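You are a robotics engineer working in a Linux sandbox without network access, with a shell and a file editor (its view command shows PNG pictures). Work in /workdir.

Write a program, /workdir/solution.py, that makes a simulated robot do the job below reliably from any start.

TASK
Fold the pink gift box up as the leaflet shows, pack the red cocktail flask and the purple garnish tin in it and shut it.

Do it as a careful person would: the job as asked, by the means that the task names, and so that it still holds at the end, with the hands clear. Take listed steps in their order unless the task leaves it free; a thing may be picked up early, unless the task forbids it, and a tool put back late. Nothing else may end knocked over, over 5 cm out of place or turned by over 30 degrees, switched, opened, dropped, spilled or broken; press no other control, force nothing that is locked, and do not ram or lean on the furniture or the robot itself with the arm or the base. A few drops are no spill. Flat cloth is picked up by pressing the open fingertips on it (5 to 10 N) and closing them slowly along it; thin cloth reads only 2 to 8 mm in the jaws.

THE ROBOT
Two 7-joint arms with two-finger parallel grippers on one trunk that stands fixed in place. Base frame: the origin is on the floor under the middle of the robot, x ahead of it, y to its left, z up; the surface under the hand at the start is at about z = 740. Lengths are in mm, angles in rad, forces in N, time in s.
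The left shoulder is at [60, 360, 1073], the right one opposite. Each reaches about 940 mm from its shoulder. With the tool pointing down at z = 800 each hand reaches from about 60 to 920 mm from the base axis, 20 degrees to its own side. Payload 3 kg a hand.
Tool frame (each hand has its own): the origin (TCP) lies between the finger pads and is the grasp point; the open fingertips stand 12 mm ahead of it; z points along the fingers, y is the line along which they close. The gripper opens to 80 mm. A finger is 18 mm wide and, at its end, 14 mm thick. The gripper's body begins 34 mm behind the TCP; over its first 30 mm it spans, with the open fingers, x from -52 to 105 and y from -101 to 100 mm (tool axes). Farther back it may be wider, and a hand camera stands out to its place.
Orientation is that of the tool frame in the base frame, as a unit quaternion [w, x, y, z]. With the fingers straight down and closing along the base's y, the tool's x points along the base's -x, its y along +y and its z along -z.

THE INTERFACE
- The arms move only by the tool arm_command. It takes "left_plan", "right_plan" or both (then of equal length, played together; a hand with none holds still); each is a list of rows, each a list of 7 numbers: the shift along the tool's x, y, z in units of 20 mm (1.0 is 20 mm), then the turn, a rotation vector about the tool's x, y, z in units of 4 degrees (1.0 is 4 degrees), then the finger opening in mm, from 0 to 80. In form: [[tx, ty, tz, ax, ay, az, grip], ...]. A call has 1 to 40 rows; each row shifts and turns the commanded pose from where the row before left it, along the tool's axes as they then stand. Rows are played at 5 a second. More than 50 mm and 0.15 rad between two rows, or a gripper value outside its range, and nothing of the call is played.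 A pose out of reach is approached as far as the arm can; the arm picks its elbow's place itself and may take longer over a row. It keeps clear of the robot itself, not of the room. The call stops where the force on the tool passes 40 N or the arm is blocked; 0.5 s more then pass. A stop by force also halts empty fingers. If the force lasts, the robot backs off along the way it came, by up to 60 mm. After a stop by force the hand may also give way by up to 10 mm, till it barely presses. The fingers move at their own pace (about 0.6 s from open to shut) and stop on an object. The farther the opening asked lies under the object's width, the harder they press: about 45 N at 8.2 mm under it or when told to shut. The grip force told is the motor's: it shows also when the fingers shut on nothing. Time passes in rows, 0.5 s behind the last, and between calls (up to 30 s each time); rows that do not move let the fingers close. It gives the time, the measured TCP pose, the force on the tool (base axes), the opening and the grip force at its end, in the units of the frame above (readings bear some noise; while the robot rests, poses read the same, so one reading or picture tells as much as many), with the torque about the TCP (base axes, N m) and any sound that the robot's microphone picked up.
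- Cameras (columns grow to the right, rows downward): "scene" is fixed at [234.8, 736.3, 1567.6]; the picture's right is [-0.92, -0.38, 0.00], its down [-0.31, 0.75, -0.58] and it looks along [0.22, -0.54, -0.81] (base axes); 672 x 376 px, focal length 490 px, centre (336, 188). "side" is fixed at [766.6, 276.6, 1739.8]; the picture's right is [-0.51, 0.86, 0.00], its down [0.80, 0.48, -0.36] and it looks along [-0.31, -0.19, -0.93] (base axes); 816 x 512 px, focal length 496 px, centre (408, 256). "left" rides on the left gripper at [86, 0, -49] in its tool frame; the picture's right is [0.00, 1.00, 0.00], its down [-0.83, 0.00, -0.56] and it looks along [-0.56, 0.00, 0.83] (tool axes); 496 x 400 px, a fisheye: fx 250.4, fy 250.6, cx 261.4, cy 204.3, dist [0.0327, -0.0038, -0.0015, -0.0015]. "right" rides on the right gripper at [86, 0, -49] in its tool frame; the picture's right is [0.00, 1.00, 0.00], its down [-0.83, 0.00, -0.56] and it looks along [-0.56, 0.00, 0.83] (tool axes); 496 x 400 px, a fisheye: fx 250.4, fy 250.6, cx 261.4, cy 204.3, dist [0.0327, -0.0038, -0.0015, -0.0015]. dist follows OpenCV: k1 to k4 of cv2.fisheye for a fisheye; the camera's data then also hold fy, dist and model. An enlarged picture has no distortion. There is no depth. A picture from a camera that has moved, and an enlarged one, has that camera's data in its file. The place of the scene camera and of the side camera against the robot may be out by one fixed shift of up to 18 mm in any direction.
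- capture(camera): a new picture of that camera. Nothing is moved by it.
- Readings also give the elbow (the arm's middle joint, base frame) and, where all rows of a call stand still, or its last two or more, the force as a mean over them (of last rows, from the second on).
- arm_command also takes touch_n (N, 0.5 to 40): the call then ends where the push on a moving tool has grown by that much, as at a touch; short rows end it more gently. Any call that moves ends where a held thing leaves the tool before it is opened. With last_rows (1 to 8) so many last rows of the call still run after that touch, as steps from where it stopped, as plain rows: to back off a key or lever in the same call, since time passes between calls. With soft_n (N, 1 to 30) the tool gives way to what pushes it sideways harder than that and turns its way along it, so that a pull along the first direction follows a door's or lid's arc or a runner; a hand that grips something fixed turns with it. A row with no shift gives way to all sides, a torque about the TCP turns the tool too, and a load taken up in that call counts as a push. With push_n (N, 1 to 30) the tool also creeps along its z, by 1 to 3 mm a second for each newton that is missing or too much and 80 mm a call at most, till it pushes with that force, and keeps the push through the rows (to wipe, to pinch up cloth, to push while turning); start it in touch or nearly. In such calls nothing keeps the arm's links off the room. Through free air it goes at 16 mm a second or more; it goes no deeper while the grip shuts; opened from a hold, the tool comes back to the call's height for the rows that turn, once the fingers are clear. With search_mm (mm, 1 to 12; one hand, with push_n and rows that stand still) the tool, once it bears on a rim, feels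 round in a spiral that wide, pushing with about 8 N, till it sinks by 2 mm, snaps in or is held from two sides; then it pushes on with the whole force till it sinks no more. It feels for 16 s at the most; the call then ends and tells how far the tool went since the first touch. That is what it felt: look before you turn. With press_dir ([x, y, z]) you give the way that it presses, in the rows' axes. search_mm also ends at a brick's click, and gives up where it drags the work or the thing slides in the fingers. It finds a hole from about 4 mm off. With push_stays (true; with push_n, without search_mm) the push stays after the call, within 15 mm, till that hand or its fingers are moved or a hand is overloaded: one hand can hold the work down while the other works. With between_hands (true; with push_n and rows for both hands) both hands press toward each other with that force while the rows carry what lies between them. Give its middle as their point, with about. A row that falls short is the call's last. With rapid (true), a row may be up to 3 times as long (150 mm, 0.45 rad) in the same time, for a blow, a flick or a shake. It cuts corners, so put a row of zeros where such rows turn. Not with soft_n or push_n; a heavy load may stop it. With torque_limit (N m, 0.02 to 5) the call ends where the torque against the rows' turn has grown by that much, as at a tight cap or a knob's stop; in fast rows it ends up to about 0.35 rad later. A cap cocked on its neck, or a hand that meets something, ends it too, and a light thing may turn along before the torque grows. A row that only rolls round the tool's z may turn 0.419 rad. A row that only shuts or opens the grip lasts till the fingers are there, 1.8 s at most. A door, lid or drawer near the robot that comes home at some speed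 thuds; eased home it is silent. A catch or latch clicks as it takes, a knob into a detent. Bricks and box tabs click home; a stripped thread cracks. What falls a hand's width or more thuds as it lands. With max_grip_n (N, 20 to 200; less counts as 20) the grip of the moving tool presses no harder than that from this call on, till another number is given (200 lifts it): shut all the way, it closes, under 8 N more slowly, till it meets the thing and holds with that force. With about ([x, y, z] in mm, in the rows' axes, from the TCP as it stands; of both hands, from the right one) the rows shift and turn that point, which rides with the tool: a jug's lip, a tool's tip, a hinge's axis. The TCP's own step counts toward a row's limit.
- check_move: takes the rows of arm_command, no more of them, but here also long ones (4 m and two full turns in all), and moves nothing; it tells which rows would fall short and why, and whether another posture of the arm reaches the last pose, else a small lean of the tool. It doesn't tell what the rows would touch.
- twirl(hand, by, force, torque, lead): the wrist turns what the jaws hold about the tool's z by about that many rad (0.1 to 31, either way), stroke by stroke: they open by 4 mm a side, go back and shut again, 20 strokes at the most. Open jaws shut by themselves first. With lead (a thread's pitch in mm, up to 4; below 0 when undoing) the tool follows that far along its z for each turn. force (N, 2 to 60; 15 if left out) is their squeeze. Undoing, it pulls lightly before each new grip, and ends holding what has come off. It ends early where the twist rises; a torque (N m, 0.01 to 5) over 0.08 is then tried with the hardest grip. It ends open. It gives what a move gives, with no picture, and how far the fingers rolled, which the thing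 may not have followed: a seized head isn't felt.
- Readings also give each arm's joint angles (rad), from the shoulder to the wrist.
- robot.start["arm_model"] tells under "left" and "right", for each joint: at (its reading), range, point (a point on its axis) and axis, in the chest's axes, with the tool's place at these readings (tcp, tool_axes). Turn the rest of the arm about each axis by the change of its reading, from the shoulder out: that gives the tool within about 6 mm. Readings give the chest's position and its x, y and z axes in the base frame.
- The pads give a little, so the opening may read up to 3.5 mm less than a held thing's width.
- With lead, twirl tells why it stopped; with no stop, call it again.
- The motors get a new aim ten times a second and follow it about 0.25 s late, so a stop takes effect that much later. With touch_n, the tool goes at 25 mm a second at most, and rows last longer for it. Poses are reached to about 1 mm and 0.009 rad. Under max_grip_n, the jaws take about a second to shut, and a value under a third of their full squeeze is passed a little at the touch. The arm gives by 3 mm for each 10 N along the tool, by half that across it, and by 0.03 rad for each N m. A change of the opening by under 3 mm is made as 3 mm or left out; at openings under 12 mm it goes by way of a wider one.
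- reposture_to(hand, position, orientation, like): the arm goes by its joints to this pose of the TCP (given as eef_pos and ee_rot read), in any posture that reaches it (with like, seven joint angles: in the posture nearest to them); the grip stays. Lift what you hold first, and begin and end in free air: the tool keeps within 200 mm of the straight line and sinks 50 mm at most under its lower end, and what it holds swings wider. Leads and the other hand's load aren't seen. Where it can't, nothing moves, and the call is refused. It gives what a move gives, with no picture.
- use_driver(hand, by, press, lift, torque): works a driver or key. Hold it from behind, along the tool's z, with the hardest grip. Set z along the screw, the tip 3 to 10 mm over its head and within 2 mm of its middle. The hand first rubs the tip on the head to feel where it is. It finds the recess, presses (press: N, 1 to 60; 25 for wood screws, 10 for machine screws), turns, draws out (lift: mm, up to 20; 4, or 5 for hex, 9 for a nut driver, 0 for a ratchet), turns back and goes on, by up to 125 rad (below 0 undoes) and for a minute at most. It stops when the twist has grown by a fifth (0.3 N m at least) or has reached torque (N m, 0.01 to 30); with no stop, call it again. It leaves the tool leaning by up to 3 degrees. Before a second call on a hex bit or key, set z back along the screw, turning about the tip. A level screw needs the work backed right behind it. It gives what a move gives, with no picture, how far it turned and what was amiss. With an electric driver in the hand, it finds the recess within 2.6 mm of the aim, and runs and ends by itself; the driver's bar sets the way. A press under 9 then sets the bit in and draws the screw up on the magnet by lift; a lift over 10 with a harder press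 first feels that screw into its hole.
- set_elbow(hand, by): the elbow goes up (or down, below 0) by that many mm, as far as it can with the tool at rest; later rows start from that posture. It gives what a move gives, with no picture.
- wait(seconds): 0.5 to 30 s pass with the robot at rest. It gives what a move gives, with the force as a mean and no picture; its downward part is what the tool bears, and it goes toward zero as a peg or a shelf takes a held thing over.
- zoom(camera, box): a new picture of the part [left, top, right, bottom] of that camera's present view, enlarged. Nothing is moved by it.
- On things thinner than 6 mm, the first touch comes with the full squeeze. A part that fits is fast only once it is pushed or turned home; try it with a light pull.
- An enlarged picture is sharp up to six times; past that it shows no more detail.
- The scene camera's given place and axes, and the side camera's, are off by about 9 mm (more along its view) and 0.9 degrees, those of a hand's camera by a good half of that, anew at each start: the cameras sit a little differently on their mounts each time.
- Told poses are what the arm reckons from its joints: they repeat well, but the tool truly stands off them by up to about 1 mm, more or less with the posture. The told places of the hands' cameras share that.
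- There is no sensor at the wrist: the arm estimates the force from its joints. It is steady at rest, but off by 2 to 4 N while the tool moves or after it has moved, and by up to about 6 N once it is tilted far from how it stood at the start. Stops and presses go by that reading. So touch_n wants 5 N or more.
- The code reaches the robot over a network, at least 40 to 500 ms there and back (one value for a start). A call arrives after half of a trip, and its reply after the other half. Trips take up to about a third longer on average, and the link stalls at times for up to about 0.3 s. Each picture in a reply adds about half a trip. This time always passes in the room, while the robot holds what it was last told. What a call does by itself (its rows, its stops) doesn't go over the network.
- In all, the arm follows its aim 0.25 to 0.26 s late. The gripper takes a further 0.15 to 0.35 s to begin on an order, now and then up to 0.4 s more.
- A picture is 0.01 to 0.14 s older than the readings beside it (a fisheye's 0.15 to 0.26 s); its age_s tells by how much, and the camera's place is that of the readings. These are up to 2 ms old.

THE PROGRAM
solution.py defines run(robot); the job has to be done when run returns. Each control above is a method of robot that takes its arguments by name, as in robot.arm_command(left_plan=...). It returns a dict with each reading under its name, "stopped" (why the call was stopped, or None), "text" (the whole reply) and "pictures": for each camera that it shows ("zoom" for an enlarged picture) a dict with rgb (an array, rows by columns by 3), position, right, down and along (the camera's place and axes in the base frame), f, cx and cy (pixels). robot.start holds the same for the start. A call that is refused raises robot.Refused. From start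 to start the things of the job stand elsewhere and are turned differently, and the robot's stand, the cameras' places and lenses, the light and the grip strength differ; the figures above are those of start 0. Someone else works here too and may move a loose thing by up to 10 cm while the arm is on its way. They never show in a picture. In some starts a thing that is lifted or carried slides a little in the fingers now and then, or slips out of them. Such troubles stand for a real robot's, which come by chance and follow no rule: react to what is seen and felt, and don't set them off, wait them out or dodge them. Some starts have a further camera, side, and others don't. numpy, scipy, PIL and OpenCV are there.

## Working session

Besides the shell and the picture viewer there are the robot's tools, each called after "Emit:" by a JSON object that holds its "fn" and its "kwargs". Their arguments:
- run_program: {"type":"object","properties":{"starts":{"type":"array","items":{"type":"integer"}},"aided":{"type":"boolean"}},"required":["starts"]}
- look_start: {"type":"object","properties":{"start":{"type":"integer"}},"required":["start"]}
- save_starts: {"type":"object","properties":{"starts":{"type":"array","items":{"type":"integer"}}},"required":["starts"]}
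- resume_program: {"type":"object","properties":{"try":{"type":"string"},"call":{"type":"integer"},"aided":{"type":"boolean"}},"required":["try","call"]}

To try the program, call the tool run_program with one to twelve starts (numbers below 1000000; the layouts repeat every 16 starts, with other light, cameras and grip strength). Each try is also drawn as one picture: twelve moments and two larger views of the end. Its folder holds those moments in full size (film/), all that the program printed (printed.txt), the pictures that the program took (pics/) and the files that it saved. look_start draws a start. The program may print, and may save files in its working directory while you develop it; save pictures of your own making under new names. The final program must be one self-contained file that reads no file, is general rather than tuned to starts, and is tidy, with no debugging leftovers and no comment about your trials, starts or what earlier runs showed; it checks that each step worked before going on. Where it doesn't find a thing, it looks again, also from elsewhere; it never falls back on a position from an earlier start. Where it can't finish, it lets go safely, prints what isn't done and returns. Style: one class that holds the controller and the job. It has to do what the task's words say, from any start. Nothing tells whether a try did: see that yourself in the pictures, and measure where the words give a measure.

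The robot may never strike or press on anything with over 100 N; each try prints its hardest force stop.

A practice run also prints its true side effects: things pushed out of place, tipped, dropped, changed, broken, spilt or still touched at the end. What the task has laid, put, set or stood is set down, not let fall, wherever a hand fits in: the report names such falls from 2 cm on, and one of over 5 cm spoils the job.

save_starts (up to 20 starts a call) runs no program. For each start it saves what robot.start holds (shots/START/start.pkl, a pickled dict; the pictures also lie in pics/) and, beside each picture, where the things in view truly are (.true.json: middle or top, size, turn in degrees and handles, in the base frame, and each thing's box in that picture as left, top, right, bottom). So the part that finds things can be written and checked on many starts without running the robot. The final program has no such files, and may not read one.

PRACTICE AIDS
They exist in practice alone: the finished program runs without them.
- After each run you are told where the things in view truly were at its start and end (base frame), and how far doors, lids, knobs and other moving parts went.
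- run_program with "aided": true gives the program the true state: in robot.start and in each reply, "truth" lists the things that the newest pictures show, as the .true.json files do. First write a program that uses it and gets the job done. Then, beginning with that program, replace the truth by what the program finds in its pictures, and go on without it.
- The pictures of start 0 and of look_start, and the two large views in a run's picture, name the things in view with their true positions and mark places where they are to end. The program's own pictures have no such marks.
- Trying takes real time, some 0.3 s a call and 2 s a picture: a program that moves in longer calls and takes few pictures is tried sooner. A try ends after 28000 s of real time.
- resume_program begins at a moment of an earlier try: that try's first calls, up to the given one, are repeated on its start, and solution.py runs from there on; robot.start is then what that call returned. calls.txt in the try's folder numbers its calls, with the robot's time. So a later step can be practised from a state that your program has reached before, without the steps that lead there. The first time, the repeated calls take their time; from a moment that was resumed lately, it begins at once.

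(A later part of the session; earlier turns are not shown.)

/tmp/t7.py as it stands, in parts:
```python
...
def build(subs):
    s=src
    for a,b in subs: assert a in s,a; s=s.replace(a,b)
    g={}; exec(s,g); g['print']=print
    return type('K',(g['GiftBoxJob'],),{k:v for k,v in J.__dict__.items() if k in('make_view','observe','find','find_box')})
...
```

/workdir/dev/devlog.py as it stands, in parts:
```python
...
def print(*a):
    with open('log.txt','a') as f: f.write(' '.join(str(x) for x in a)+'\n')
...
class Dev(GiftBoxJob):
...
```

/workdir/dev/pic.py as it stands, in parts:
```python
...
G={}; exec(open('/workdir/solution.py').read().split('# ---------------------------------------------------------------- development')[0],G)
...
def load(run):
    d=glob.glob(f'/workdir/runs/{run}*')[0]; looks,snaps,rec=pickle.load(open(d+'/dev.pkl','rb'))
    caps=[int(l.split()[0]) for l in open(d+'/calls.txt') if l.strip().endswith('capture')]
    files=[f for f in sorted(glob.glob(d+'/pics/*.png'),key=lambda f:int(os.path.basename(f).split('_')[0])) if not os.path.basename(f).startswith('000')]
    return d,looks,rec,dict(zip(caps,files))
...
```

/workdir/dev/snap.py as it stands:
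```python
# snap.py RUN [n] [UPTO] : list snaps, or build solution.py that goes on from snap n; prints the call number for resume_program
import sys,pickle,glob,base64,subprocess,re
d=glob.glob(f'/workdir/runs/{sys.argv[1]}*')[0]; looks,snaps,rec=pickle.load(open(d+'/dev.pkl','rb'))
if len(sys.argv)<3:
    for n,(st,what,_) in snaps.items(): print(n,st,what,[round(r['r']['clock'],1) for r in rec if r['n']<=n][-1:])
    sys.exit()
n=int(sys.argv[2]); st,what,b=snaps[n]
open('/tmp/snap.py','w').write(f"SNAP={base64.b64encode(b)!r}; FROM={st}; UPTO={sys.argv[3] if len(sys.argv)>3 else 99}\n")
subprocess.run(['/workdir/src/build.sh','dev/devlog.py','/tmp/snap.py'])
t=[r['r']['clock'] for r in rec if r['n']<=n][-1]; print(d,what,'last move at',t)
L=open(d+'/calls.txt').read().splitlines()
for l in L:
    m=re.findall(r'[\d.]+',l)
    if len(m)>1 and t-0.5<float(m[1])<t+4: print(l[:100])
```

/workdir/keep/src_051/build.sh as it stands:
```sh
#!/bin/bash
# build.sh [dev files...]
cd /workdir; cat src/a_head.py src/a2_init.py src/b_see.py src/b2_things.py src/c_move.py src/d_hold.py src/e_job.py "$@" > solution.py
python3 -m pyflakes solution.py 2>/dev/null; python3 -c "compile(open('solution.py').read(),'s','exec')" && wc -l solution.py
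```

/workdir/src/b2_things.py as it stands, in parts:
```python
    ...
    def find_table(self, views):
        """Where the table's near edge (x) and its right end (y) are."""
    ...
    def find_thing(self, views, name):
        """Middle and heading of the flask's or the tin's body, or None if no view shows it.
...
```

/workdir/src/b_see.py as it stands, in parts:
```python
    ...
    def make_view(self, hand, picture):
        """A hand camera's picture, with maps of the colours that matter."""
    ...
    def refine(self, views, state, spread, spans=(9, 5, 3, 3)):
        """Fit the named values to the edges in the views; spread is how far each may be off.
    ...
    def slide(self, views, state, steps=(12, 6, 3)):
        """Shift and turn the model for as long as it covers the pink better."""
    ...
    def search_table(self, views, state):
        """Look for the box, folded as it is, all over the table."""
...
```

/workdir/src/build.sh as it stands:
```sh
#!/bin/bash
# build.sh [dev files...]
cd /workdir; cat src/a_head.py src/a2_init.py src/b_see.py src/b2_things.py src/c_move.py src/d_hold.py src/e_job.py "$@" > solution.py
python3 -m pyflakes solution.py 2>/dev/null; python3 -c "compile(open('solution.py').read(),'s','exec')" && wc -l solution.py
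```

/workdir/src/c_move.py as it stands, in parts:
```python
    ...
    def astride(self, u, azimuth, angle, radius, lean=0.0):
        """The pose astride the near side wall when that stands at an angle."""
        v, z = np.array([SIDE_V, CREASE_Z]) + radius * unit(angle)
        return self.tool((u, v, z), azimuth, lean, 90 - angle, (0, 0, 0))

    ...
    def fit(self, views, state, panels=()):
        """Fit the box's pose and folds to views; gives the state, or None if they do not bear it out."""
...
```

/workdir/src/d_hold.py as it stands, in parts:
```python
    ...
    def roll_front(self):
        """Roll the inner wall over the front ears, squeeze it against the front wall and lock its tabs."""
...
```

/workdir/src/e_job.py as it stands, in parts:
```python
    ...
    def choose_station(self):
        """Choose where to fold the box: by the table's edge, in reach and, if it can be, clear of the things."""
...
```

```bash
cd /workdir; for s in 48 53 56; do echo == $s; cat runs/052_start$s/printed.txt | cut -c1-260; ls runs/052_start$s; wc -l runs/052_start$s/calls.txt; done; sed -n 1,5p runs/052_start48/calls.txt
```

```text
== 48
lock the front wall: stopped in row 1 (left hand): the held thing left the tool; the commanded pose is now the measured one
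lock the front wall: not done yet
lock the front wall: stopped in row 3 (left hand): the force on the tool passed its limit at 45 N (the readings are from after the stop); the commanded pose is now the measured one
Stopped: the right hand finds no way. Not done: the front wall, the back wall and the lid, packing, shutting the box.
The hands stay where they are: the right hand finds no way
calls.txt
film
film.png
pics
printed.txt
solution.py
356 runs/052_start48/calls.txt
== 53
lock the front wall: not done yet
lock the front wall: stopped in row 4 (left hand): the force on the tool passed its limit at 40 N (the readings are from after the stop); the commanded pose is now the measured one
lock the front wall: stopped in row 2 (left hand): the force on the tool passed its limit at 43 N (the readings are from after the stop); the commanded pose is now the measured one
lock the front wall: stopped in row 1 (left hand): the held thing left the tool; the commanded pose is now the measured one
Stopped: could not lock the front wall. Not done: the front wall, the back wall and the lid, packing, shutting the box.
calls.txt
film
film.png
pics
printed.txt
solution.py
379 runs/052_start53/calls.txt
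== 56
lock the front wall: stopped in row 2 (left hand): the force on the tool passed its limit at 40 N (the readings are from after the stop); the commanded pose is now the measured one
lock the front wall: stopped in row 3 (left hand): the force on the tool passed its limit at 46 N (the readings are from after the stop); the commanded pose is now the measured one
lock the front wall: the box does not look as it should
lock the front wall: the box does not look as it should
Stopped: could not lock the front wall. Not done: the front wall, the back wall and the lid, packing, shutting the box.
calls.txt
film
film.png
pics
printed.txt
solution.py
401 runs/052_start56/calls.txt
1 0.1 s check_move
2 2.9 s arm_command
3 4.2 s reposture_to
4 4.3 s check_move
5 6.5 s arm_command
```

```bash
cd /workdir; python3 dev/rolltrace.py 050 051 | grep -v "g40 " | cut -c1-90 | awk '/^---/{n=0} {n++; if(n<=12) print}'
```

```text
--- 050_start33
   ears [87, 83, 90, 75] err [-0.6  0.7]
   #269 [216.9  45.9] F[1 0] g55 [50, 1, 1, 87, 83] 
   #270 [122.8  61. ] F[2 2] g55 [89, 3, 3, 90, 89] 
   #271 [104.2  57.6] F[9 1] g54 [91, 34, 10, 110, 100] 
   #272 [67.3 62.9] F[4 2] g55 [91, 56, 12, 104, 103] 
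   #273 [69.9 42.4] F[1 4] g55 [87, 88, 13, 90, 99] 
   #274 [62.8 38.4] F[10 12] g41 [88, 89, 24, 90, 97] 
   #275 [63.8 28.8] F[10  9] g36 [90, 97, 34, 90, 91] 
   #276 [66.6 22.1] F[9 9] g28 [90, 98, 50, 90, 90] stopped in row 4 (left hand): the held
   #277 [65.5 21.6] F[6 6] g29 [90, 98, 50, 90, 90] 
   #284 [73.9 18.7] F[ 0 -1] g38 [90, 96, 56, 90, 90] 
--- 050_start38
   ears [87, 82, 90, 77] err [2.3 1.9]
   #287 [217.4  45.3] F[-1  1] g55 [50, 1, 1, 87, 82] 
   #288 [122.2  61.9] F[2 1] g55 [87, 4, 3, 89, 89] 
   #289 [104.7  58.8] F[6 0] g54 [91, 25, 10, 108, 95] 
   #290 [67.7 63.7] F[2 2] g55 [91, 52, 14, 104, 98] 
   #291 [69.9 43. ] F[-2  4] g55 [86, 85, 18, 89, 90] 
   #292 [60.2 36.3] F[1 3] g41 [90, 96, 18, 90, 92] 
   #293 [62.2 30. ] F[5 9] g34 [90, 98, 33, 90, 90] 
   #294 [64.9 21.8] F[2 6] g28 [90, 98, 52, 90, 90] stopped in row 4 (left hand): the held
   #295 [64.9 20.9] F[2 6] g28 [90, 98, 52, 90, 90] 
   #302 [74.4 18.3] F[-2  0] g38 [89, 96, 57, 90, 90] 
--- 050_start40
   ears [87, 81, 90, 76] err [2.9 1.2]
   #303 [217.7  45.9] F[-1  0] g55 [50, 1, 1, 87, 81] 
   #304 [122.4  61. ] F[2 1] g55 [86, 4, 3, 89, 88] 
   #305 [104.5  58. ] F[9 1] g54 [91, 24, 10, 107, 96] 
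   #306 [66.8 63.2] F[4 1] g54 [91, 54, 12, 102, 100] 
   #307 [69.4 42.3] F[-1  5] g55 [85, 91, 12, 89, 93] 
   #308 [59.8 36.2] F[4 5] g41 [90, 96, 17, 91, 91] 
   #309 [61.9 29.4] F[ 6 10] g34 [90, 98, 34, 91, 91] 
   #310 [64.  21.2] F[2 7] g28 [90, 98, 51, 90, 90] stopped in row 4 (left hand): the held
   #311 [64.4 21. ] F[1 6] g28 [90, 98, 52, 90, 90] 
   #318 [74.4 18.1] F[0 2] g38 [90, 96, 56, 90, 90] 
--- 050_start45
   ears [87, 81, 90, 75] err [2.7 0.6]
   #249 [217.   45.2] F[-1  1] g55 [49, 1, 1, 87, 81] 
   #250 [122.4  61.3] F[1 0] g55 [86, 4, 3, 89, 88] 
   #251 [104.9  58.5] F[7 1] g54 [91, 22, 10, 107, 96] 
   #252 [67.1 63.3] F[1 2] g55 [91, 54, 12, 100, 101] 
   #253 [70.  42.6] F[-4  5] g55 [84, 92, 12, 89, 94] 
   #254 [59.1 36.2] F[-1  5] g41 [91, 92, 24, 95, 93] 
   #255 [60.7 28.5] F[2 7] g34 [90, 98, 35, 90, 91] 
   #256 [63.7 21.5] F[-3  0] g30 [89, 96, 52, 90, 90] stopped in row 3 (left hand): the he
   #257 [64.3 19.9] F[-1  3] g30 [89, 96, 53, 90, 90] 
   #264 [75.  18.1] F[-2  0] g38 [89, 96, 58, 90, 90] 
--- 051_start26
   ears [87, 83, 90, 77] err [-1.5  0. ]
   #217 [216.4  45.5] F[0 1] g55 [50, 1, 1, 87, 83] 
   #218 [123.1  61.4] F[2 0] g55 [89, 4, 3, 90, 89] 
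   #219 [106.3  58.5] F[9 0] g54 [91, 29, 10, 109, 96] 
   #220 [68.1 63.3] F[5 3] g55 [91, 51, 16, 104, 99] 
   #221 [69.6 43.7] F[-1  6] g55 [89, 54, 47, 90, 96] 
   #222 [62.4 37.5] F[7 8] g41 [90, 63, 53, 91, 94] 
   #223 [64.1 30.1] F[ 9 10] g36 [90, 72, 59, 91, 94] 
   #224 [67.  23.2] F[1 1] g28 [89, 85, 64, 90, 90] stopped in row 3 (left hand): the held
   #225 [65.8 20.8] F[6 7] g29 [90, 86, 63, 90, 92] 
   #232 [73.5 17.9] F[-1 -1] g38 [88, 87, 67, 90, 90] 
--- 051_start34
   ears [87, 82, 90, 75] err [ 2.1 -0.3]
   #250 [217.3  45.7] F[-1  1] g55 [49, 1, 1, 87, 82] 
   #251 [122.8  61.6] F[3 3] g55 [86, 3, 3, 89, 88] 
   #252 [104.5  58.6] F[9 2] g53 [91, 24, 10, 107, 96] 
   #253 [66.9 63.4] F[5 2] g54 [91, 54, 12, 100, 100] 
   #254 [69.2 42.9] F[1 6] g55 [85, 91, 12, 89, 93] 
   #256 [60.3 28.4] F[6 9] g36 [90, 97, 35, 90, 91] 
   #257 [64.4 20.6] F[1 6] g28 [90, 97, 53, 90, 90] 
   #264 [73.7 19.1] F[-1  3] g38 [90, 97, 54, 90, 90] 
   #265 [82.9 17.8] F[-2 11] g22 [90, 75, 94, 90, 90] 
   #266 [80.  16.2] F[0 5] g15 [90, 69, 105, 90, 90] 
--- 051_start36
   ears [87, 83, 90, 76] err [-0.3 -0.7]
   #220 [217.8  46.2] F[-1  1] g55 [50, 1, 1, 87, 83] 
   #221 [122.9  61.7] F[3 0] g55 [88, 3, 3, 90, 89] 
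   #222 [104.7  57.8] F[9 2] g54 [91, 29, 10, 108, 97] 
   #223 [67.8 62.9] F[4 2] g54 [91, 55, 13, 102, 101] 
   #224 [69.  42.9] F[-1  5] g55 [89, 85, 14, 90, 100] 
   #225 [60.8 37.1] F[4 7] g41 [91, 96, 16, 94, 94] 
   #226 [62.1 29.6] F[ 7 10] g36 [91, 97, 32, 93, 93] 
   #227 [65.1 21.9] F[4 8] g29 [90, 97, 49, 92, 91] stopped in row 5 (left hand): the held
   #228 [65.1 21.4] F[3 7] g29 [90, 98, 50, 90, 90] 
   #235 [74.3 18.2] F[0 0] g38 [89, 96, 56, 90, 90] 
--- 051_start37
   ears [87, 83, 90, 77] err [-0.3  0.3]
   #214 [217.1  46. ] F[ 0 -2] g55 [50, 1, 1, 87, 83] 
   #215 [122.5  60.6] F[ 3 -2] g55 [89, 4, 3, 90, 89] 
   #216 [105.7  57.8] F[10 -2] g54 [91, 28, 10, 108, 96] 
   #217 [67.5 62.4] F[7 1] g55 [91, 55, 13, 101, 99] 
   #218 [69.9 42.3] F[1 4] g55 [86, 89, 12, 89, 94] 
   #219 [61.  36.7] F[7 7] g41 [90, 96, 15, 93, 92] 
   #220 [63.7 30.5] F[11 10] g34 [90, 98, 32, 92, 91] stopped in row 4 (left hand): the he
   #221 [62.  27.3] F[6 6] g35 [90, 98, 34, 90, 90] 
   #222 [65.4 21.6] F[0 1] g30 [90, 97, 50, 90, 90] stopped in row 3 (left hand): the held
   #223 [64.8 21.1] F[2 5] g29 [90, 97, 51, 90, 90] 
--- 051_start42
   ears [87, 82, 90, 76] err [0.8 0.3]
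   #216 [217.6  45.9] F[-1 -1] g55 [50, 1, 1, 87, 82] 
   #217 [122.9  61.1] F[ 0 -1] g55 [88, 3, 3, 90, 89] 
   #218 [105.4  58.1] F[ 8 -2] g54 [91, 27, 10, 109, 96] 
   #219 [67.4 62.7] F[2 0] g54 [91, 55, 12, 103, 100] 
   #220 [70.1 42.8] F[-2  2] g55 [86, 89, 13, 89, 94] 
   #221 [60.5 37. ] F[3 4] g41 [90, 94, 18, 93, 93] 
   #222 [62.6 30.3] F[6 8] g35 [90, 97, 32, 92, 92] stopped in row 5 (left hand): the held
   #223 [61.9 28.6] F[4 6] g35 [90, 98, 33, 91, 91] 
   #224 [65.  21.4] F[3 6] g29 [90, 98, 50, 90, 90] stopped in row 4 (left hand): the held
   #225 [64.6 21.4] F[3 4] g29 [90, 98, 50, 90, 90] 
--- 051_start43
   ears [87, 82, 90, 75] err [0.3 0.9]
   #222 [217.4  45.6] F[-1 -1] g55 [50, 1, 1, 87, 82] 
   #223 [122.2  62.1] F[1 0] g55 [88, 3, 3, 90, 89] 
   #224 [105.   58.6] F[ 8 -2] g54 [91, 28, 10, 108, 97] 
   #225 [67.2 63.4] F[2 1] g55 [91, 54, 13, 102, 101] 
   #226 [68.6 43. ] F[0 4] g55 [85, 87, 14, 89, 95] 
   #227 [61.1 37.1] F[5 7] g41 [90, 96, 15, 90, 94] 
   #228 [62.3 30.4] F[ 7 12] g36 [90, 98, 29, 90, 92] 
   #229 [65.4 22.9] F[5 9] g28 [90, 98, 49, 90, 90] stopped in row 4 (left hand): the held
   #230 [65.2 22.1] F[4 7] g28 [90, 98, 50, 90, 90] 
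   #237 [73.7 18.3] F[ 0 -1] g38 [90, 96, 56, 90, 90] 
--- 051_start46
   ears [87, 83, 90, 76] err [ 1.4 -1. ]
   #214 [218.6  45.8] F[0 1] g55 [50, 1, 1, 87, 83] 
   #215 [122.8  61.8] F[2 1] g55 [87, 4, 3, 89, 89] 
   #216 [105.7  59. ] F[8 1] g54 [91, 23, 10, 104, 95] 
   #217 [67.6 63.5] F[4 1] g55 [91, 54, 12, 100, 101] 
   #218 [69.9 43.8] F[-1  5] g55 [84, 88, 13, 89, 95] 
   #219 [60.4 37.4] F[3 5] g41 [90, 94, 17, 90, 96] 
   #220 [60.6 29.2] F[7 8] g36 [90, 96, 33, 90, 92] 
   #221 [64.5 22.2] F[3 6] g28 [90, 98, 50, 90, 90] 
   #228 [74.4 18.9] F[-1  1] g38 [90, 97, 54, 90, 90] 
   #229 [83.  18.2] F[-1  9] g22 [90, 74, 95, 90, 90] 
--- 051_start47
   ears [87, 83, 90, 74] err [ 1.7 -0.2]
   #274 [217.7  46. ] F[0 0] g55 [49, 1, 1, 87, 83] 
   #275 [122.8  60.9] F[1 2] g55 [87, 4, 3, 89, 89] 
   #276 [105.9  58.3] F[9 0] g54 [91, 26, 10, 107, 97] 
   #277 [66.5 62.7] F[3 2] g55 [91, 56, 12, 102, 105] 
   #278 [68.6 43.6] F[-2  5] g55 [88, 86, 14, 90, 104] 
   #279 [61.5 42. ] F[ 7 18] g41 [87, 86, 23, 89, 101] 
   #280 [62.3 28. ] F[5 5] g34 [90, 88, 46, 90, 92] 
   #281 [64.3 22. ] F[1 0] g29 [90, 96, 52, 90, 92] stopped in row 3 (left hand): the held
   #282 [64.5 21.1] F[2 5] g29 [90, 97, 52, 90, 91] 
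   #289 [74.2 19. ] F[1 2] g38 [89, 96, 56, 90, 90] 
```

```bash
cd /workdir; for s in 48 53 56; do echo == $s; awk '{printf "%s:%s:%s ", $1,$2,substr($4,1,3)}' runs/052_start$s/calls.txt | tr ' ' '\n' | sed -n '195,345p' | tr '\n' ' '; echo; done; ls runs/052_start48/pics | grep png | tail -20 | tr '\n' ' '
```

```text
== 48
195:295.9:rep 196:296.0:che 197:298.0:arm 198:298.1:cap 199:298.4:che 200:300.9:arm 201:301.0:cap 202:302.3:arm 203:303.7:arm 204:305.2:arm 205:306.2:arm 206:306.3:cap 207:308.0:rep 208:308.1:che 209:312.4:arm 210:317.0:arm 211:324.6:wai 212:327.2:arm 213:327.3:che 214:329.7:arm 215:329.9:cap 216:330.2:che 217:332.8:arm 218:337.4:arm 219:345.1:wai 220:346.9:arm 221:347.0:che 222:349.4:arm 223:349.5:cap 224:350.6:arm 225:352.0:arm 226:353.4:arm 227:354.8:rep 228:354.9:che 229:357.1:arm 230:357.2:cap 231:358.4:rep 232:358.5:che 233:360.8:arm 234:360.9:cap 235:362.2:arm 236:363.6:arm 237:365.1:arm 238:366.1:arm 239:366.2:cap 240:366.4:che 241:370.6:arm 242:372.5:arm 243:374.3:arm 244:376.3:arm 245:378.8:arm 246:384.4:wai 247:386.0:arm 248:386.1:che 249:389.9:arm 250:390.0:cap 251:390.4:che 252:394.6:arm 253:397.4:arm 254:400.0:arm 255:402.5:arm 256:404.7:arm 257:406.5:arm 258:408.0:arm 259:410.3:arm 260:411.8:arm 261:413.2:arm 262:414.6:arm 263:415.4:arm 264:416.9:arm 265:418.1:arm 266:418.9:arm 267:420.3:arm 268:421.5:arm 269:422.8:rep 270:422.9:che 271:426.7:arm 272:428.2:rep 273:428.3:che 274:431.3:arm 275:432.9:arm 276:433.1:cap 277:433.2:cap 278:435.0:rep 279:435.1:che 280:438.9:arm 281:439.1:cap 282:441.6:rep 283:441.7:che 284:445.6:arm 285:445.7:cap 286:447.0:arm 287:448.4:arm 288:450.0:arm 289:451.0:arm 290:451.1:cap 291:452.5:rep 292:452.6:che 293:456.6:arm 294:459.2:arm 295:461.4:arm 296:463.1:arm 297:465.2:arm 298:466.0:arm 299:467.9:arm 300:469.7:arm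 301:471.1:rep 302:471.2:che 303:473.2:arm 304:475.0:arm 305:477.1:arm 306:478.8:arm 307:480.2:arm 308:481.8:arm 309:483.4:arm 310:485.1:arm 311:486.5:arm 312:488.1:arm 313:489.7:arm 314:491.4:arm 315:492.8:arm 316:494.2:arm 317:495.6:arm 318:497.3:rep 319:497.4:che 320:501.2:arm 321:501.3:cap 322:503.0:rep 323:503.1:che 324:504.7:arm 325:504.8:cap 326:506.5:rep 327:506.6:che 328:509.3:arm 329:509.4:cap 330:510.8:arm 331:512.2:arm 332:513.8:arm 333:514.8:arm 334:514.9:cap 335:516.5:rep 336:516.6:che 337:520.6:arm 338:523.2:arm 339:525.5:arm 340:526.6:arm 341:527.6:arm 342:528.7:arm 343:530.4:arm 344:531.2:arm 345:534.0:arm 
== 53
195:301.5:che 196:303.9:arm 197:303.9:cap 198:305.0:rep 199:305.0:che 200:307.6:arm 201:312.1:arm 202:319.7:wai 203:321.6:arm 204:321.6:che 205:324.0:arm 206:324.0:cap 207:324.9:arm 208:326.3:arm 209:327.6:arm 210:327.7:che 211:329.8:arm 212:329.9:cap 213:330.2:che 214:332.3:arm 215:332.4:cap 216:333.6:arm 217:335.0:arm 218:336.3:arm 219:337.3:arm 220:337.3:cap 221:337.5:che 222:341.6:arm 223:343.4:arm 224:345.1:arm 225:347.1:arm 226:349.4:arm 227:355.0:wai 228:356.7:arm 229:357.6:rep 230:357.7:che 231:361.4:arm 232:361.5:cap 233:361.7:che 234:365.9:arm 235:368.6:arm 236:371.1:arm 237:373.5:arm 238:375.7:arm 239:378.0:arm 240:379.3:arm 241:380.9:arm 242:382.4:arm 243:383.8:arm 244:384.5:arm 245:385.9:arm 246:387.8:arm 247:389.6:rep 248:389.7:che 249:391.6:arm 250:393.9:arm 251:395.5:arm 252:397.1:arm 253:398.4:arm 254:400.0:arm 255:401.5:arm 256:403.1:arm 257:404.4:arm 258:405.9:arm 259:407.5:arm 260:409.1:arm 261:410.4:arm 262:411.8:arm 263:413.1:arm 264:414.4:rep 265:414.4:che 266:418.2:arm 267:418.2:cap 268:418.5:che 269:420.0:arm 270:420.1:cap 271:420.3:che 272:422.5:arm 273:422.5:cap 274:423.8:arm 275:425.3:arm 276:426.7:arm 277:427.6:arm 278:427.7:cap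 279:427.9:che 280:431.9:arm 281:434.4:arm 282:436.6:arm 283:437.8:arm 284:438.5:arm 285:439.5:arm 286:441.1:arm 287:441.9:arm 288:443.2:arm 289:444.4:arm 290:445.5:rep 291:445.5:che 292:449.3:arm 293:450.4:rep 294:450.4:che 295:453.4:arm 296:454.9:arm 297:455.0:cap 298:455.1:cap 299:459.6:arm 300:459.6:cap 301:459.7:cap 302:464.4:arm 303:464.4:cap 304:464.5:cap 305:466.8:rep 306:466.9:che 307:470.6:arm 308:470.7:cap 309:472.2:rep 310:472.2:che 311:476.0:arm 312:476.0:cap 313:477.3:arm 314:478.6:arm 315:480.0:arm 316:480.9:arm 317:481.0:cap 318:481.1:che 319:485.1:arm 320:487.6:arm 321:488.5:arm 322:489.6:arm 323:490.6:arm 324:491.7:arm 325:492.5:arm 326:493.8:arm 327:495.0:arm 328:495.0:che 329:497.6:arm 330:498.8:rep 331:498.8:che 332:502.6:arm 333:504.1:arm 334:504.1:cap 335:504.2:cap 336:508.6:arm 337:508.7:cap 338:508.8:cap 339:513.5:arm 340:513.5:cap 341:513.6:cap 342:515.3:rep 343:515.3:che 344:519.1:arm 345:519.1:cap 
== 56
195:293.8:arm 196:294.1:che 197:298.0:arm 198:298.3:cap 199:299.5:arm 200:301.1:arm 201:302.5:arm 202:303.8:rep 203:304.0:che 204:306.2:arm 205:306.4:cap 206:307.0:cap 207:308.8:rep 208:309.0:che 209:311.3:arm 210:311.6:cap 211:313.1:arm 212:314.7:arm 213:316.3:arm 214:317.4:arm 215:317.6:cap 216:318.1:che 217:322.7:arm 218:327.5:arm 219:335.2:wai 220:338.0:arm 221:338.3:che 222:341.1:arm 223:341.4:cap 224:343.1:rep 225:343.4:che 226:346.2:arm 227:351.0:arm 228:358.8:wai 229:360.7:arm 230:360.9:che 231:363.5:arm 232:363.9:cap 233:365.2:arm 234:366.8:arm 235:368.1:arm 236:369.5:rep 237:369.7:che 238:371.8:arm 239:372.1:cap 240:373.7:rep 241:373.9:che 242:376.5:arm 243:376.8:cap 244:378.3:arm 245:379.9:arm 246:381.4:arm 247:382.6:arm 248:382.8:cap 249:384.3:rep 250:384.6:che 251:388.9:arm 252:394.2:arm 253:401.9:wai 254:404.9:arm 255:405.2:che 256:407.7:arm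 257:408.0:cap 258:408.5:che 259:411.2:arm 260:416.0:arm 261:423.8:wai 262:425.8:arm 263:426.1:che 264:428.7:arm 265:428.9:cap 266:430.2:arm 267:431.8:arm 268:433.4:arm 269:434.6:rep 270:434.8:che 271:437.2:arm 272:437.4:cap 273:438.0:che 274:440.3:arm 275:440.6:cap 276:442.1:arm 277:443.6:arm 278:445.3:arm 279:446.4:arm 280:446.7:cap 281:447.1:che 282:451.5:arm 283:453.5:arm 284:455.5:arm 285:457.7:arm 286:460.5:arm 287:466.2:wai 288:468.2:arm 289:468.5:che 290:472.4:arm 291:472.8:cap 292:474.2:rep 293:474.6:che 294:478.9:arm 295:481.9:arm 296:484.6:arm 297:487.2:arm 298:489.6:arm 299:491.5:arm 300:493.3:arm 301:494.9:arm 302:496.9:arm 303:497.9:arm 304:499.6:arm 305:501.0:arm 306:502.3:rep 307:502.6:che 308:504.7:arm 309:506.7:arm 310:507.9:arm 311:509.3:arm 312:510.9:arm 313:512.2:arm 314:513.6:rep 315:513.8:che 316:517.8:arm 317:519.4:rep 318:519.7:che 319:523.0:arm 320:524.8:arm 321:525.1:cap 322:525.4:cap 323:527.6:rep 324:527.8:che 325:531.8:arm 326:532.1:cap 327:532.6:che 328:536.6:arm 329:536.8:cap 330:538.4:arm 331:540.1:arm 332:541.7:arm 333:542.8:arm 334:543.1:cap 335:545.0:rep 336:545.2:che 337:549.4:arm 338:552.1:arm 339:554.5:arm 340:555.6:arm 341:556.6:arm 342:557.7:arm 343:559.2:arm 344:560.1:arm 345:562.6:arm 
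214_left.png 224_left.png 232_right.png 235_left.png 240_right.png 251_right.png 260_right.png 267_left.png 271_right.png 276_left.png 288_left.png 316_left.png 317_right.png 322_left.png 326_right.png 331_left.png 364_left.png 368_left.png 373_right.png 378_left.png 
```

```bash
cd /workdir; cat dev/pic.py; cat src/b_see.py; ls runs/052_start53/pics | grep png | tr '\n' ' '
```

```text
# helper: job object + view from a saved picture of a run
import sys,pickle,glob,json,os,re,numpy as np
from PIL import Image
G={}; exec(open('/workdir/solution.py').read().split('# ---------------------------------------------------------------- development')[0],G)
class R: start=pickle.load(open('/workdir/shots/0/start.pkl','rb'))
def load(run):
    d=glob.glob(f'/workdir/runs/{run}*')[0]; looks,snaps,rec=pickle.load(open(d+'/dev.pkl','rb'))
    caps=[int(l.split()[0]) for l in open(d+'/calls.txt') if l.strip().endswith('capture')]
    files=[f for f in sorted(glob.glob(d+'/pics/*.png'),key=lambda f:int(os.path.basename(f).split('_')[0])) if not os.path.basename(f).startswith('000')]
    return d,looks,rec,dict(zip(caps,files))
def view(L,n):
    d,looks,rec,F=L; f=F[n]; s=G['GiftBoxJob'](R); x=[r for r in rec if r['n']<n][-1]; s.reading=x['r']; s.state=dict(x['state']); s.cast=dict(looks[-1]['cast'])
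    p={k:np.array(v) if isinstance(v,list) else v for k,v in json.load(open(f[:-3]+'json')).items()}; p['rgb']=np.array(Image.open(f).convert('RGB'))
    return s,s.make_view(f.split('_')[-1][:-4],p)
    # ------------------------------------------------------------ pictures

    def make_view(self, hand, picture):
        """A hand camera's picture, with maps of the colours that matter."""
        rgb = cv2.GaussianBlur(picture['rgb'].astype(np.float32), (0, 0), 0.8)
        red, green, blue = cv2.split(rgb)
        light = (red + green + blue) / 3 + 10
        view = {**picture, 'hand': hand, 'axes': np.column_stack([picture[key] for key in ('right', 'down', 'along')])}
        usable = (light > 28) & self.unhidden(view)
        magenta = (red + blue - 2 * green) / light
        warmth = (red - blue) / light
        if hand not in self.cast:
            warm = usable & (warmth > np.percentile(warmth[usable], 60))
            wood = warm & (magenta < np.percentile(magenta[warm], 20) + 0.1)
            self.cast[hand] = np.median(magenta[wood]), np.median(warmth[wood])
        magenta -= self.cast[hand][0]
        warmth -= self.cast[hand][1]
        pink = ramp(magenta, 0.1, 0.26)
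        level = np.clip(magenta, 0, 0.6) * usable
        groove = ramp(cv2.morphologyEx(level, cv2.MORPH_BLACKHAT, np.ones((9, 9), np.uint8)), 0.05, 0.3)
        wood = ramp(warmth, -0.26, -0.16) * (1 - pink)
        maps = {'usable': 1, 'pink': pink, 'wood': wood, 'ink': magenta * light,
                'vote': 1.2 * pink - 0.8 * wood - 0.2,
                'groove': cv2.GaussianBlur(groove, (0, 0), 1.0),
                'orange': red - blue, 'yellow': (green - blue) / light,
                'flask': ramp(warmth, 0.0, 0.12) * magenta,
                'tin': ramp(warmth, -0.28, -0.38) * ramp(magenta, 0.08, 0.18) * (warmth > -1)}
        return {**view, **{key: (value * usable).astype(np.float32) for key, value in maps.items()}}

    def unhidden(self, view):
        """The pixels of a view that neither its own gripper's body nor the other hand fills."""
        mask = np.ones(view['rgb'].shape[:2], np.uint8)
        mask[int(0.87 * len(mask)):] = 0
        place, axes = self.pose(OTHER[view['hand']])
        for block in HAND_BLOCKS:
            points = np.stack(np.meshgrid(*(np.linspace(*span, 4) for span in block)), -1).reshape(-1, 3)
            points = place + points @ axes.T
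            ahead = points[(points - view['position']) @ view['along'] > -20]
            if len(ahead):
                cv2.fillConvexPoly(mask, cv2.convexHull(self.project(view, ahead).astype(np.int32)), 0)
        return mask > 0

    def camera(self, view, state=None):
        """Place and axes of a view's camera, corrected for how it sits on its mount."""
        mount = np.array([(state or self.state)[view['hand'], k] for k in range(6)])
        return view['position'] + view['axes'] @ mount[:3], view['axes'] @ cv2.Rodrigues(np.radians(mount[3:]))[0]

    def project(self, view, points, state=None):
        """Pixels of points in a fisheye view."""
        place, axes = self.camera(view, state)
        x, y, z = np.moveaxis((points - place) @ axes, -1, 0)
        radius = np.hypot(x, y) + 1e-9
        angle = np.arctan2(radius, z)
        bend = np.polyval([*view['dist'][::-1], 1], np.minimum(angle, 1.4) ** 2)
        scale = angle * bend / radius
        return np.stack([view['cx'] + view['f'] * x * scale, view['cy'] + view['fy'] * y * scale], -1)

    def plan_view(self, view, key, height=0.0, cell=CELL):
        """One of a view's maps, laid out on a level plane: rows are x, columns y."""
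        x, y = np.meshgrid(np.arange(*AREA[0], cell), np.arange(*AREA[1], cell), indexing='ij')
        return read(view[key], self.project(view, np.stack([x, y, np.full_like(x, TABLE + height)], -1)))

    # ------------------------------------------------------------ box model

    @staticmethod
    def panel_frames(state):
        """Turns and shifts that take each panel from the flat blank to its place."""
        frames = {'base': (rot(UP, state['yaw']), np.array([state['x'], state['y'], TABLE + CREASE_Z]))}
        for name, (parent, crease, out, _) in PANELS.items():
            if parent:
                turn, shift = frames[parent]
                fold, crease = rot((out[1], -out[0], 0), state[name]), np.array([*crease, 0.0])
                frames[name] = turn @ fold, shift + turn @ (crease - fold @ crease)
        return np.array([f[0] for f in frames.values()]), np.array([f[1] for f in frames.values()])

    def outline(self, state, lift=0.0):
        """The outline samples in the room, raised off the middle of the card by lift."""
        turns, shifts = (a[SAMPLES['panel']] for a in self.panel_frames(state))
        return np.einsum('nij,nj->ni', turns, SAMPLES['at'] + np.outer(lift, UP)) + shifts

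    def render(self, view, state):
        """What a view should show: the box's silhouette and the pixels of its outlines."""
        turns, shifts = self.panel_frames(state)
        eye = self.camera(view, state)[0]
        facing = np.sign(np.einsum('ni,ni->n', eye - shifts, turns[:, :, 2]))
        lift = CARD_HALF * facing[SAMPLES['panel']]
        pixels = self.project(view, self.outline(state, lift), state)
        mask = np.zeros(view['pink'].shape, np.uint8)
        for ring in RINGS:
            cv2.fillPoly(mask, [np.rint((pixels[ring] - 0.5) * 8).astype(np.int32)], 1, shift=3)
        return mask.astype(np.float32), pixels, lift

    def visible_edges(self, view, state):
        """Which outline samples no panel hides, and which of these show a cut face."""
        turns, shifts = self.panel_frames(state)
        eye, points = self.camera(view, state)[0], self.outline(state)
        seen = SAMPLES['kind'] > 0
        for index, (turn, shift) in enumerate(zip(turns, shifts)):
            start, end = (points - shift) @ turn, (eye - shift) @ turn
            crosses = (start[:, 2] * end[2] < 0) & (np.abs(start[:, 2]) > 2)
            hit = start + (end - start) * (start[:, 2:] / (start[:, 2:] - end[2] + 1e-9))
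            seen &= ~(crosses & (read(self.panel_map, hit[:, :2] + MAP_ORIGIN) == index + 1))
        sight = eye - points
        out = np.einsum('nij,nj->ni', turns[SAMPLES['panel']], SAMPLES['out'])
        width = 2 * CARD_HALF * view['f'] * np.einsum('ni,ni->n', out, sight) / np.einsum('ni,ni->n', sight, sight)
        cut = (SAMPLES['kind'] == 2) & (width > 1.3) & (points[:, 2] > TABLE + 8)
        return seen, seen & (cut | (SAMPLES['kind'] == 3))

    def agreement(self, views, state, grooves=False):
        """How well a state of the box explains the pink in the views."""
        score = 0.0
        for view in views:
            score += float(np.vdot(self.render(view, state)[0], view['vote']))
            if grooves:
                pixels = self.project(view, self.outline(state), state)
                score += 40 * read(view['groove'], pixels)[self.visible_edges(view, state)[1]].sum()
        return score

    def match_edges(self, view, state, span):
        """Pair the model's edges with those that a view shows within span pixels.

        Gives the samples paired, their lifts, the pixels found, the directions
        searched, and how many samples the view plainly contradicts.
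        """
        mask, pixels, lift = self.render(view, state)
        seen, cut = self.visible_edges(view, state)
        points = self.outline(state)
        turns, sight = self.panel_frames(state)[0][SAMPLES['panel']], points - self.camera(view, state)[0]
        edge_on = np.abs(np.einsum('ni,ni->n', turns[:, :, 2], sight)) < EDGE_ON * np.linalg.norm(sight, axis=1)
        along = np.einsum('nij,nj->ni', turns, SAMPLES['along'])
        middles = self.project(view, points, state)
        tangent = self.project(view, points + along, state) - middles
        size = np.linalg.norm(tangent, axis=1, keepdims=True)
        tangent /= size + 1e-9
        normal = tangent[:, ::-1] * [1, -1]
        normal *= np.where(read(mask, pixels + 2 * normal) > read(mask, pixels - 2 * normal), -1, 1)[:, None]

        def covered(offset):
            return read(mask, pixels + offset * normal) > 0.5
        rim = seen & ~edge_on & (SAMPLES['kind'] < 3) & covered(-3) & ~covered(1.5) & ~covered(3.5) & ~covered(6)
        groove = cut & covered(-6) & covered(6)
        inside = cv2.erode(view['usable'], np.ones((3, 3)), borderValue=0)
        index = np.flatnonzero((rim | groove) & (size[:, 0] > 0.25) & (read(inside, pixels) > 0.5))
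        if not len(index):
            return index, lift * 0, np.zeros((0, 2)), np.zeros((0, 2)), 0
        lift = np.where(rim | (SAMPLES['kind'] == 3), lift, 0.0)
        start = np.where(rim[:, None], pixels, self.project(view, self.outline(state, lift), state))[index]
        rim, normal, tangent = rim[index], normal[index], tangent[index]

        offsets = np.arange(-span - 5, span + 5.1, 0.5)
        lines = start[:, None] + offsets[:, None] * normal[:, None]
        ink, pink, wood, dark = (np.mean([read(view[key], lines + k * tangent[:, None]) for k in (-2, 0, 2)], 0)
                                 for key in ('ink', 'pink', 'wood', 'groove'))
        kernel = np.arange(-10, 11) * np.exp(-0.5 * (np.arange(-10, 11) / 2.5) ** 2)
        fall = cv2.filter2D(ink, -1, -kernel[None] / np.abs(kernel).sum())[:, 10:-10]
        step = np.clip(pink[:, 4:-16] - pink[:, 16:-4], 0, 1)
        response = np.where(rim[:, None], fall * (step > 0.5) / 8, dark[:, 10:-10] * 3)
        offsets = offsets[10:-10]
        best = np.argmax(response * (1 - 0.5 * (offsets / span) ** 2), axis=1)
        rows = np.arange(len(best))
        near = np.abs(np.arange(len(offsets)) - best[:, None]) <= 4
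        weight = np.clip(response - 0.6 * response[rows, best][:, None], 0, None) * near + 1e-9
        found = start + normal * ((weight @ offsets) / weight.sum(1))[:, None]
        good = (response[rows, best] > 0.6) & (best > 0) & (best < len(offsets) - 1)
        middle = pink.shape[1] // 2
        wrong = rim & ~good & ((wood[:, middle - 9] > 0.6) | (pink[:, middle + 9] > 0.6))
        return index[good], lift, found[good], normal[good], int(wrong.sum())

    def refine(self, views, state, spread, spans=(9, 5, 3, 3)):
        """Fit the named values to the edges in the views; spread is how far each may be off.

        Gives the state, the uncertainty of each value, the number of edge points
        that agree with it and their share of all that say anything.
        """
        names, prior, state = list(spread), dict(state), dict(state)
        sigma = np.array([spread[n] for n in names], float)
        for span in spans:
            pairs = [self.match_edges(view, state, span) for view in views]

            def misfit(trial):
                return np.concatenate([
                    np.einsum('ni,ni->n', self.project(view, self.outline(trial, lift)[index], trial) - found, normal)
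                    for view, (index, lift, found, normal, _) in zip(views, pairs)])
            error = misfit(state)
            slope = np.column_stack([(misfit({**state, n: state[n] + 0.05}) - error) / 0.05 for n in names])
            gone = np.array([state[n] - prior[n] for n in names])
            change = np.zeros(len(names))
            for scale in (span, span / 2, span / 4, span / 4):
                weight = 1 / (1 + ((error + slope @ change) / scale) ** 2) ** 2 / EDGE_NOISE ** 2
                stiffness = slope.T @ (slope * weight[:, None]) + np.diag(sigma ** -2)
                change = -np.linalg.solve(stiffness, slope.T @ (weight * error) + gone / sigma ** 2)
            for name, delta in zip(names, change):
                state[name] += delta
        error = np.abs(error + slope @ change)
        agree = int((error < 2).sum())
        share = agree / max(1, len(error) + sum(pair[4] for pair in pairs))
        return state, dict(zip(names, np.sqrt(np.diag(np.linalg.inv(stiffness))))), agree, share

    def slide(self, views, state, steps=(12, 6, 3)):
        """Shift and turn the model for as long as it covers the pink better."""
        best = self.agreement(views, state)
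        for step in steps:
            for _ in range(12):
                trials = [{**state, name: state[name] + sign * step / (4 if name == 'yaw' else 1)}
                          for name in POSE for sign in (1, -1)]
                scores = [self.agreement(views, trial) for trial in trials]
                if max(scores) <= best:
                    break
                best, state = max(scores), trials[int(np.argmax(scores))]
        return state

    def scan(self, views, state, names):
        """The angles of these folds that suit the views best; a panel is tried with the one that hangs on it."""
        def best(group, step):
            trials = [dict(zip(group, angles)) for angles in product(np.arange(0.0, 112, step), repeat=len(group))]
            return max(({**state, **trial} for trial in trials), key=merit)

        def merit(trial):
            """Card springs back, so it takes more to show that a fold goes beyond what was expected."""
            gain = np.array([trial[name] - expected[name] for name in names])
            return self.agreement(views, trial, True) - 0.5 * np.abs(gain).sum() - 6 * np.maximum(gain - 12, 0).sum()
        expected = state
        for name in names:
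            for child in names:
                if PANELS[child][0] == name:
                    state = best((name, child), 10)
        for name in names:
            state = best((name,), 3)
        return state

    def search_table(self, views, state):
        """Look for the box, folded as it is, all over the table."""
        votes = np.mean([self.plan_view(view, 'vote', 3) for view in views], 0).astype(np.float32)
        half = int(350 / CELL)
        votes = cv2.copyMakeBorder(votes, half, half, half, half, cv2.BORDER_CONSTANT, value=0)
        found = []
        for yaw in range(0, 360, 5):
            points = self.outline({**state, 'x': 0, 'y': 0, 'yaw': yaw})[:, 1::-1] / CELL + half
            stamp = np.zeros((2 * half + 1,) * 2, np.float32)
            for ring in RINGS:
                cv2.fillPoly(stamp, [np.rint(points[ring]).astype(np.int32)], 1)
            _, score, _, (column, row) = cv2.minMaxLoc(cv2.matchTemplate(votes, stamp, cv2.TM_CCORR))
            found.append((score, yaw, AREA[0][0] + row * CELL, AREA[1][0] + column * CELL))
        first = max(found)
        opposite = max(f for f in found if abs((f[1] - first[1]) % 360 - 180) < 30)
        trials = [self.slide(views, {**state, 'x': x, 'y': y, 'yaw': yaw}) for _, yaw, x, y in (first, opposite)]
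        return max(trials, key=lambda trial: self.agreement(views, trial))

000_left.png 000_right.png 000_scene.png 000_side.png 008_left.png 009_right.png 011_left.png 012_right.png 015_left.png 016_right.png 018_left.png 019_right.png 022_left.png 023_right.png 034_right.png 044_left.png 059_left.png 068_right.png 081_right.png 084_left.png 089_right.png 095_left.png 110_left.png 112_left.png 117_right.png 128_left.png 133_right.png 138_left.png 139_left.png 149_left.png 157_right.png 158_left.png 162_right.png 168_left.png 177_left.png 186_left.png 197_left.png 209_left.png 214_right.png 217_left.png 222_right.png 231_right.png 242_right.png 248_left.png 251_right.png 256_left.png 270_left.png 307_left.png 310_left.png 313_right.png 319_left.png 339_left.png 340_right.png 342_left.png 343_right.png 345_left.png 346_right.png 350_left.png 355_right.png 360_left.png 378_left.png 379_right.png 381_left.png 382_right.png 384_left.png 385_right.png 389_left.png 393_right.png 399_left.png 421_left.png 422_right.png 
```

```bash
cd /workdir; cat > dev/rebuild.py <<'EOF'
# rebuild.py RUN call : controller state of a clean run at the look after raise_front (capture call number) -> /tmp/snap_RUN.pkl
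import sys,pickle,glob,json,os,numpy as np
sys.path.insert(0,'/workdir/dev')
from PIL import Image
from pic import G,R
d=glob.glob(f'/workdir/runs/{sys.argv[1]}*')[0]; N=int(sys.argv[2])
caps=[int(l.split()[0]) for l in open(d+'/calls.txt') if l.strip().endswith('capture')]
files=[f for f in sorted(glob.glob(d+'/pics/*.png'),key=lambda f:int(os.path.basename(f).split('_')[0])) if not os.path.basename(f).startswith('000')]
F=dict(zip(caps,files)); s=G['GiftBoxJob'](R)
def pic(f):
    p={k:np.array(v) if isinstance(v,list) else v for k,v in json.load(open(f[:-3]+'json')).items()}; p['rgb']=np.array(Image.open(f).convert('RGB')); return p
def tool(p):
    A=np.column_stack([p[k] for k in('right','down','along')])@np.array([[0,1,0],[-.83,0,-.56],[-.56,0,.83]]); U,_,V=np.linalg.svd(A); A=U@V
    return p['position']-A@[86,0,-49],A
def view(f,other):
    s.pose=lambda h: other; return s.make_view(f.split('_')[-1][:-4],pic(f))
V=[view(f,tool(pic(files[i^1]))) for i,f in enumerate(files[:10])]
loose={'x':20.,'y':20.,'yaw':5.,**G['MOUNT']}
st=s.refine(V[2:],s.search_table(V[:2],s.state),loose,(20,14,9,5,3,3))[0]; s.state=st
s.edge,s.table_end=s.find_table(V[:6]); s.things={n:f for n in G['THINGS'] if (f:=s.find_thing(V[:6],n))}; s.choose_station()
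st={**st,'x':s.station[0],'y':s.station[1],'yaw':90.,'side+':90.,'side-':76.,'front':50.,**{G['part'](k,v):82. for k in('front ear','back ear') for v in(1,-1)}}
s.state=st; other=s.astride(-56,180,90,38,-20); v=view(F[N],other)
st=s.slide([v],st)
for _ in range(2): st=s.fit([v],st,('front',))
s.state=st; print(F[N],{k:round(float(x),1) for k,x in st.items()},s.station)
pickle.dump(dict(state=st,cast=s.cast,edge=s.edge,table_end=s.table_end,station=s.station,things=s.things,holder='right',pinching=True,opening={'left':80.,'right':0.},n=N),open(f'/workdir/keep/snap_{sys.argv[1]}.pkl','wb'))
EOF
python3 dev/rebuild.py 052_start53 232; python3 dev/rebuild.py 052_start56 291;  python3 dev/rebuild.py 052_start48 250; ls runs/053_start53; python3 - <<'EOF'
import pickle
for r in('053_start53','053_start56'):
    looks,snaps,rec=pickle.load(open(f'/workdir/runs/{r}/dev.pkl','rb'))
    print([(n,v[1]) for n,v in snaps.items()][-2:]); d=pickle.loads(list(snaps.values())[-1][2]); print({k:round(float(x),1) for k,x in d['state'].items()},d['opening'])
EOF
```

```text
/workdir/runs/052_start53/pics/270_left.png {'x': 548.3, 'y': 177.5, 'yaw': 88.5, 'base': 0.0, 'front': 50.8, 'rim': 0.0, 'inner': 0.0, 'back': 0.0, 'lid': 0.0, 'flap': 0.0, 'side+': 90.3, 'wing+': 0.0, 'front ear+': 83.5, 'back ear+': 82.0, 'side-': 77.8, 'wing-': 0.0, 'front ear-': 83.4, 'back ear-': 82.0, ('left', 0): -0.5, ('left', 1): -1.0, ('left', 2): 5.5, ('left', 3): 0.2, ('left', 4): -0.1, ('left', 5): 0.2, ('right', 0): 2.1, ('right', 1): 0.5, ('right', 2): -2.3, ('right', 3): -0.1, ('right', 4): 0.2, ('right', 5): 0.2} [551.  180.3]
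/workdir/runs/052_start56/pics/333_left.png {'x': 500.9, 'y': 166.4, 'yaw': 91.0, 'base': 0.0, 'front': 50.9, 'rim': 0.0, 'inner': 0.0, 'back': 0.0, 'lid': 0.0, 'flap': 0.0, 'side+': 90.2, 'wing+': 0.0, 'front ear+': 82.1, 'back ear+': 82.0, 'side-': 74.7, 'wing-': 0.0, 'front ear-': 83.2, 'back ear-': 82.0, ('left', 0): 3.0, ('left', 1): -6.7, ('left', 2): 1.1, ('left', 3): 0.1, ('left', 4): -0.3, ('left', 5): 0.3, ('right', 0): -2.4, ('right', 1): -1.9, ('right', 2): 6.9, ('right', 3): 0.1, ('right', 4): -0.1, ('right', 5): -0.7} [501.  165.3]
/workdir/runs/052_start48/pics/288_left.png {'x': 445.5, 'y': 149.6, 'yaw': 89.7, 'base': 0.0, 'front': 51.1, 'rim': 0.0, 'inner': 0.0, 'back': 0.0, 'lid': 0.0, 'flap': 0.0, 'side+': 90.7, 'wing+': 0.0, 'front ear+': 82.1, 'back ear+': 82.0, 'side-': 75.6, 'wing-': 0.0, 'front ear-': 83.2, 'back ear-': 82.0, ('left', 0): -0.4, ('left', 1): -9.5, ('left', 2): -1.4, ('left', 3): 0.0, ('left', 4): 0.1, ('left', 5): -0.0, ('right', 0): -0.5, ('right', 1): -2.0, ('right', 2): 4.2, ('right', 3): -0.3, ('right', 4): -0.3, ('right', 5): 0.0} [451.  150.3]
calls.txt
dev.pkl
film
film.png
log.txt
pics
printed.txt
solution.py
[(187, 'raise the front wall'), (214, 'lock the front wall')]
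{'x': 543.1, 'y': 176.5, 'yaw': 88.2, 'base': 0.0, 'front': 51.2, 'rim': 0.0, 'inner': 0.0, 'back': 0.0, 'lid': 0.0, 'flap': 0.0, 'side+': 89.8, 'wing+': 0.0, 'front ear+': 87.3, 'back ear+': 80.7, 'side-': 77.8, 'wing-': 0.0, 'front ear-': 84.5, 'back ear-': 82.0, ('left', 0): -0.5, ('left', 1): -0.7, ('left', 2): 5.3, ('left', 3): 0.3, ('left', 4): -0.1, ('left', 5): 0.2, ('right', 0): 2.2, ('right', 1): 0.5, ('right', 2): -2.3, ('right', 3): -0.1, ('right', 4): 0.2, ('right', 5): 0.2} {'left': 80.0, 'right': 0}
[(263, 'raise the front wall'), (290, 'lock the front wall')]
{'x': 499.4, 'y': 166.8, 'yaw': 91.0, 'base': 0.0, 'front': 51.0, 'rim': 0.0, 'inner': 0.0, 'back': 0.0, 'lid': 0.0, 'flap': 0.0, 'side+': 89.7, 'wing+': 0.0, 'front ear+': 84.6, 'back ear+': 80.5, 'side-': 77.9, 'wing-': 0.0, 'front ear-': 86.0, 'back ear-': 82.2, ('left', 0): 2.9, ('left', 1): -6.7, ('left', 2): 0.9, ('left', 3): 0.1, ('left', 4): -0.3, ('left', 5): 0.3, ('right', 0): -2.5, ('right', 1): -1.9, ('right', 2): 6.8, ('right', 3): 0.1, ('right', 4): -0.1, ('right', 5): -0.7} {'left': 80.0, 'right': 0}
```

```bash
cd /workdir; cat > dev/multi.py <<'EOF'
# multi.py [extra files] : dev build that, when resumed, picks the snapshot by the clock (keep/snap_*.pkl with 'clock')
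import sys,pickle,glob,base64,subprocess
S={}
for f in glob.glob('/workdir/keep/snap_*.pkl'):
    d=pickle.load(open(f,'rb')); run=f.split('snap_')[1][:-4].split('@')[0]
    t=d.pop('clock',None) or float([l for l in open(f'/workdir/runs/{run}/calls.txt') if int(l.split()[0])==d['n']][0].split()[1])
    S[t]=base64.b64encode(pickle.dumps(d)); print(run,d['n'],t)
open('/tmp/snap.py','w').write(f'''SNAPS={S!r}; FROM=3; UPTO=3
_run=run
def run(robot):
    global SNAP
    SNAP=SNAPS[min(SNAPS,key=lambda t:abs(t-robot.start['clock']))]
    _run(robot)
''')
subprocess.run(['/workdir/src/build.sh','dev/devlog.py','/tmp/snap.py',*sys.argv[1:]])
EOF
cat > dev/once.py <<'EOF'
def _once(s):
    s.clicks=0; s.roll_front()
Dev.fold_front=_once
Dev.stand_clear=lambda s:None
EOF
python3 dev/multi.py dev/once.py
```

```text
1719 solution.py
052_start56 291 472.8
052_start53 232 361.5
052_start48 250 390.0
```

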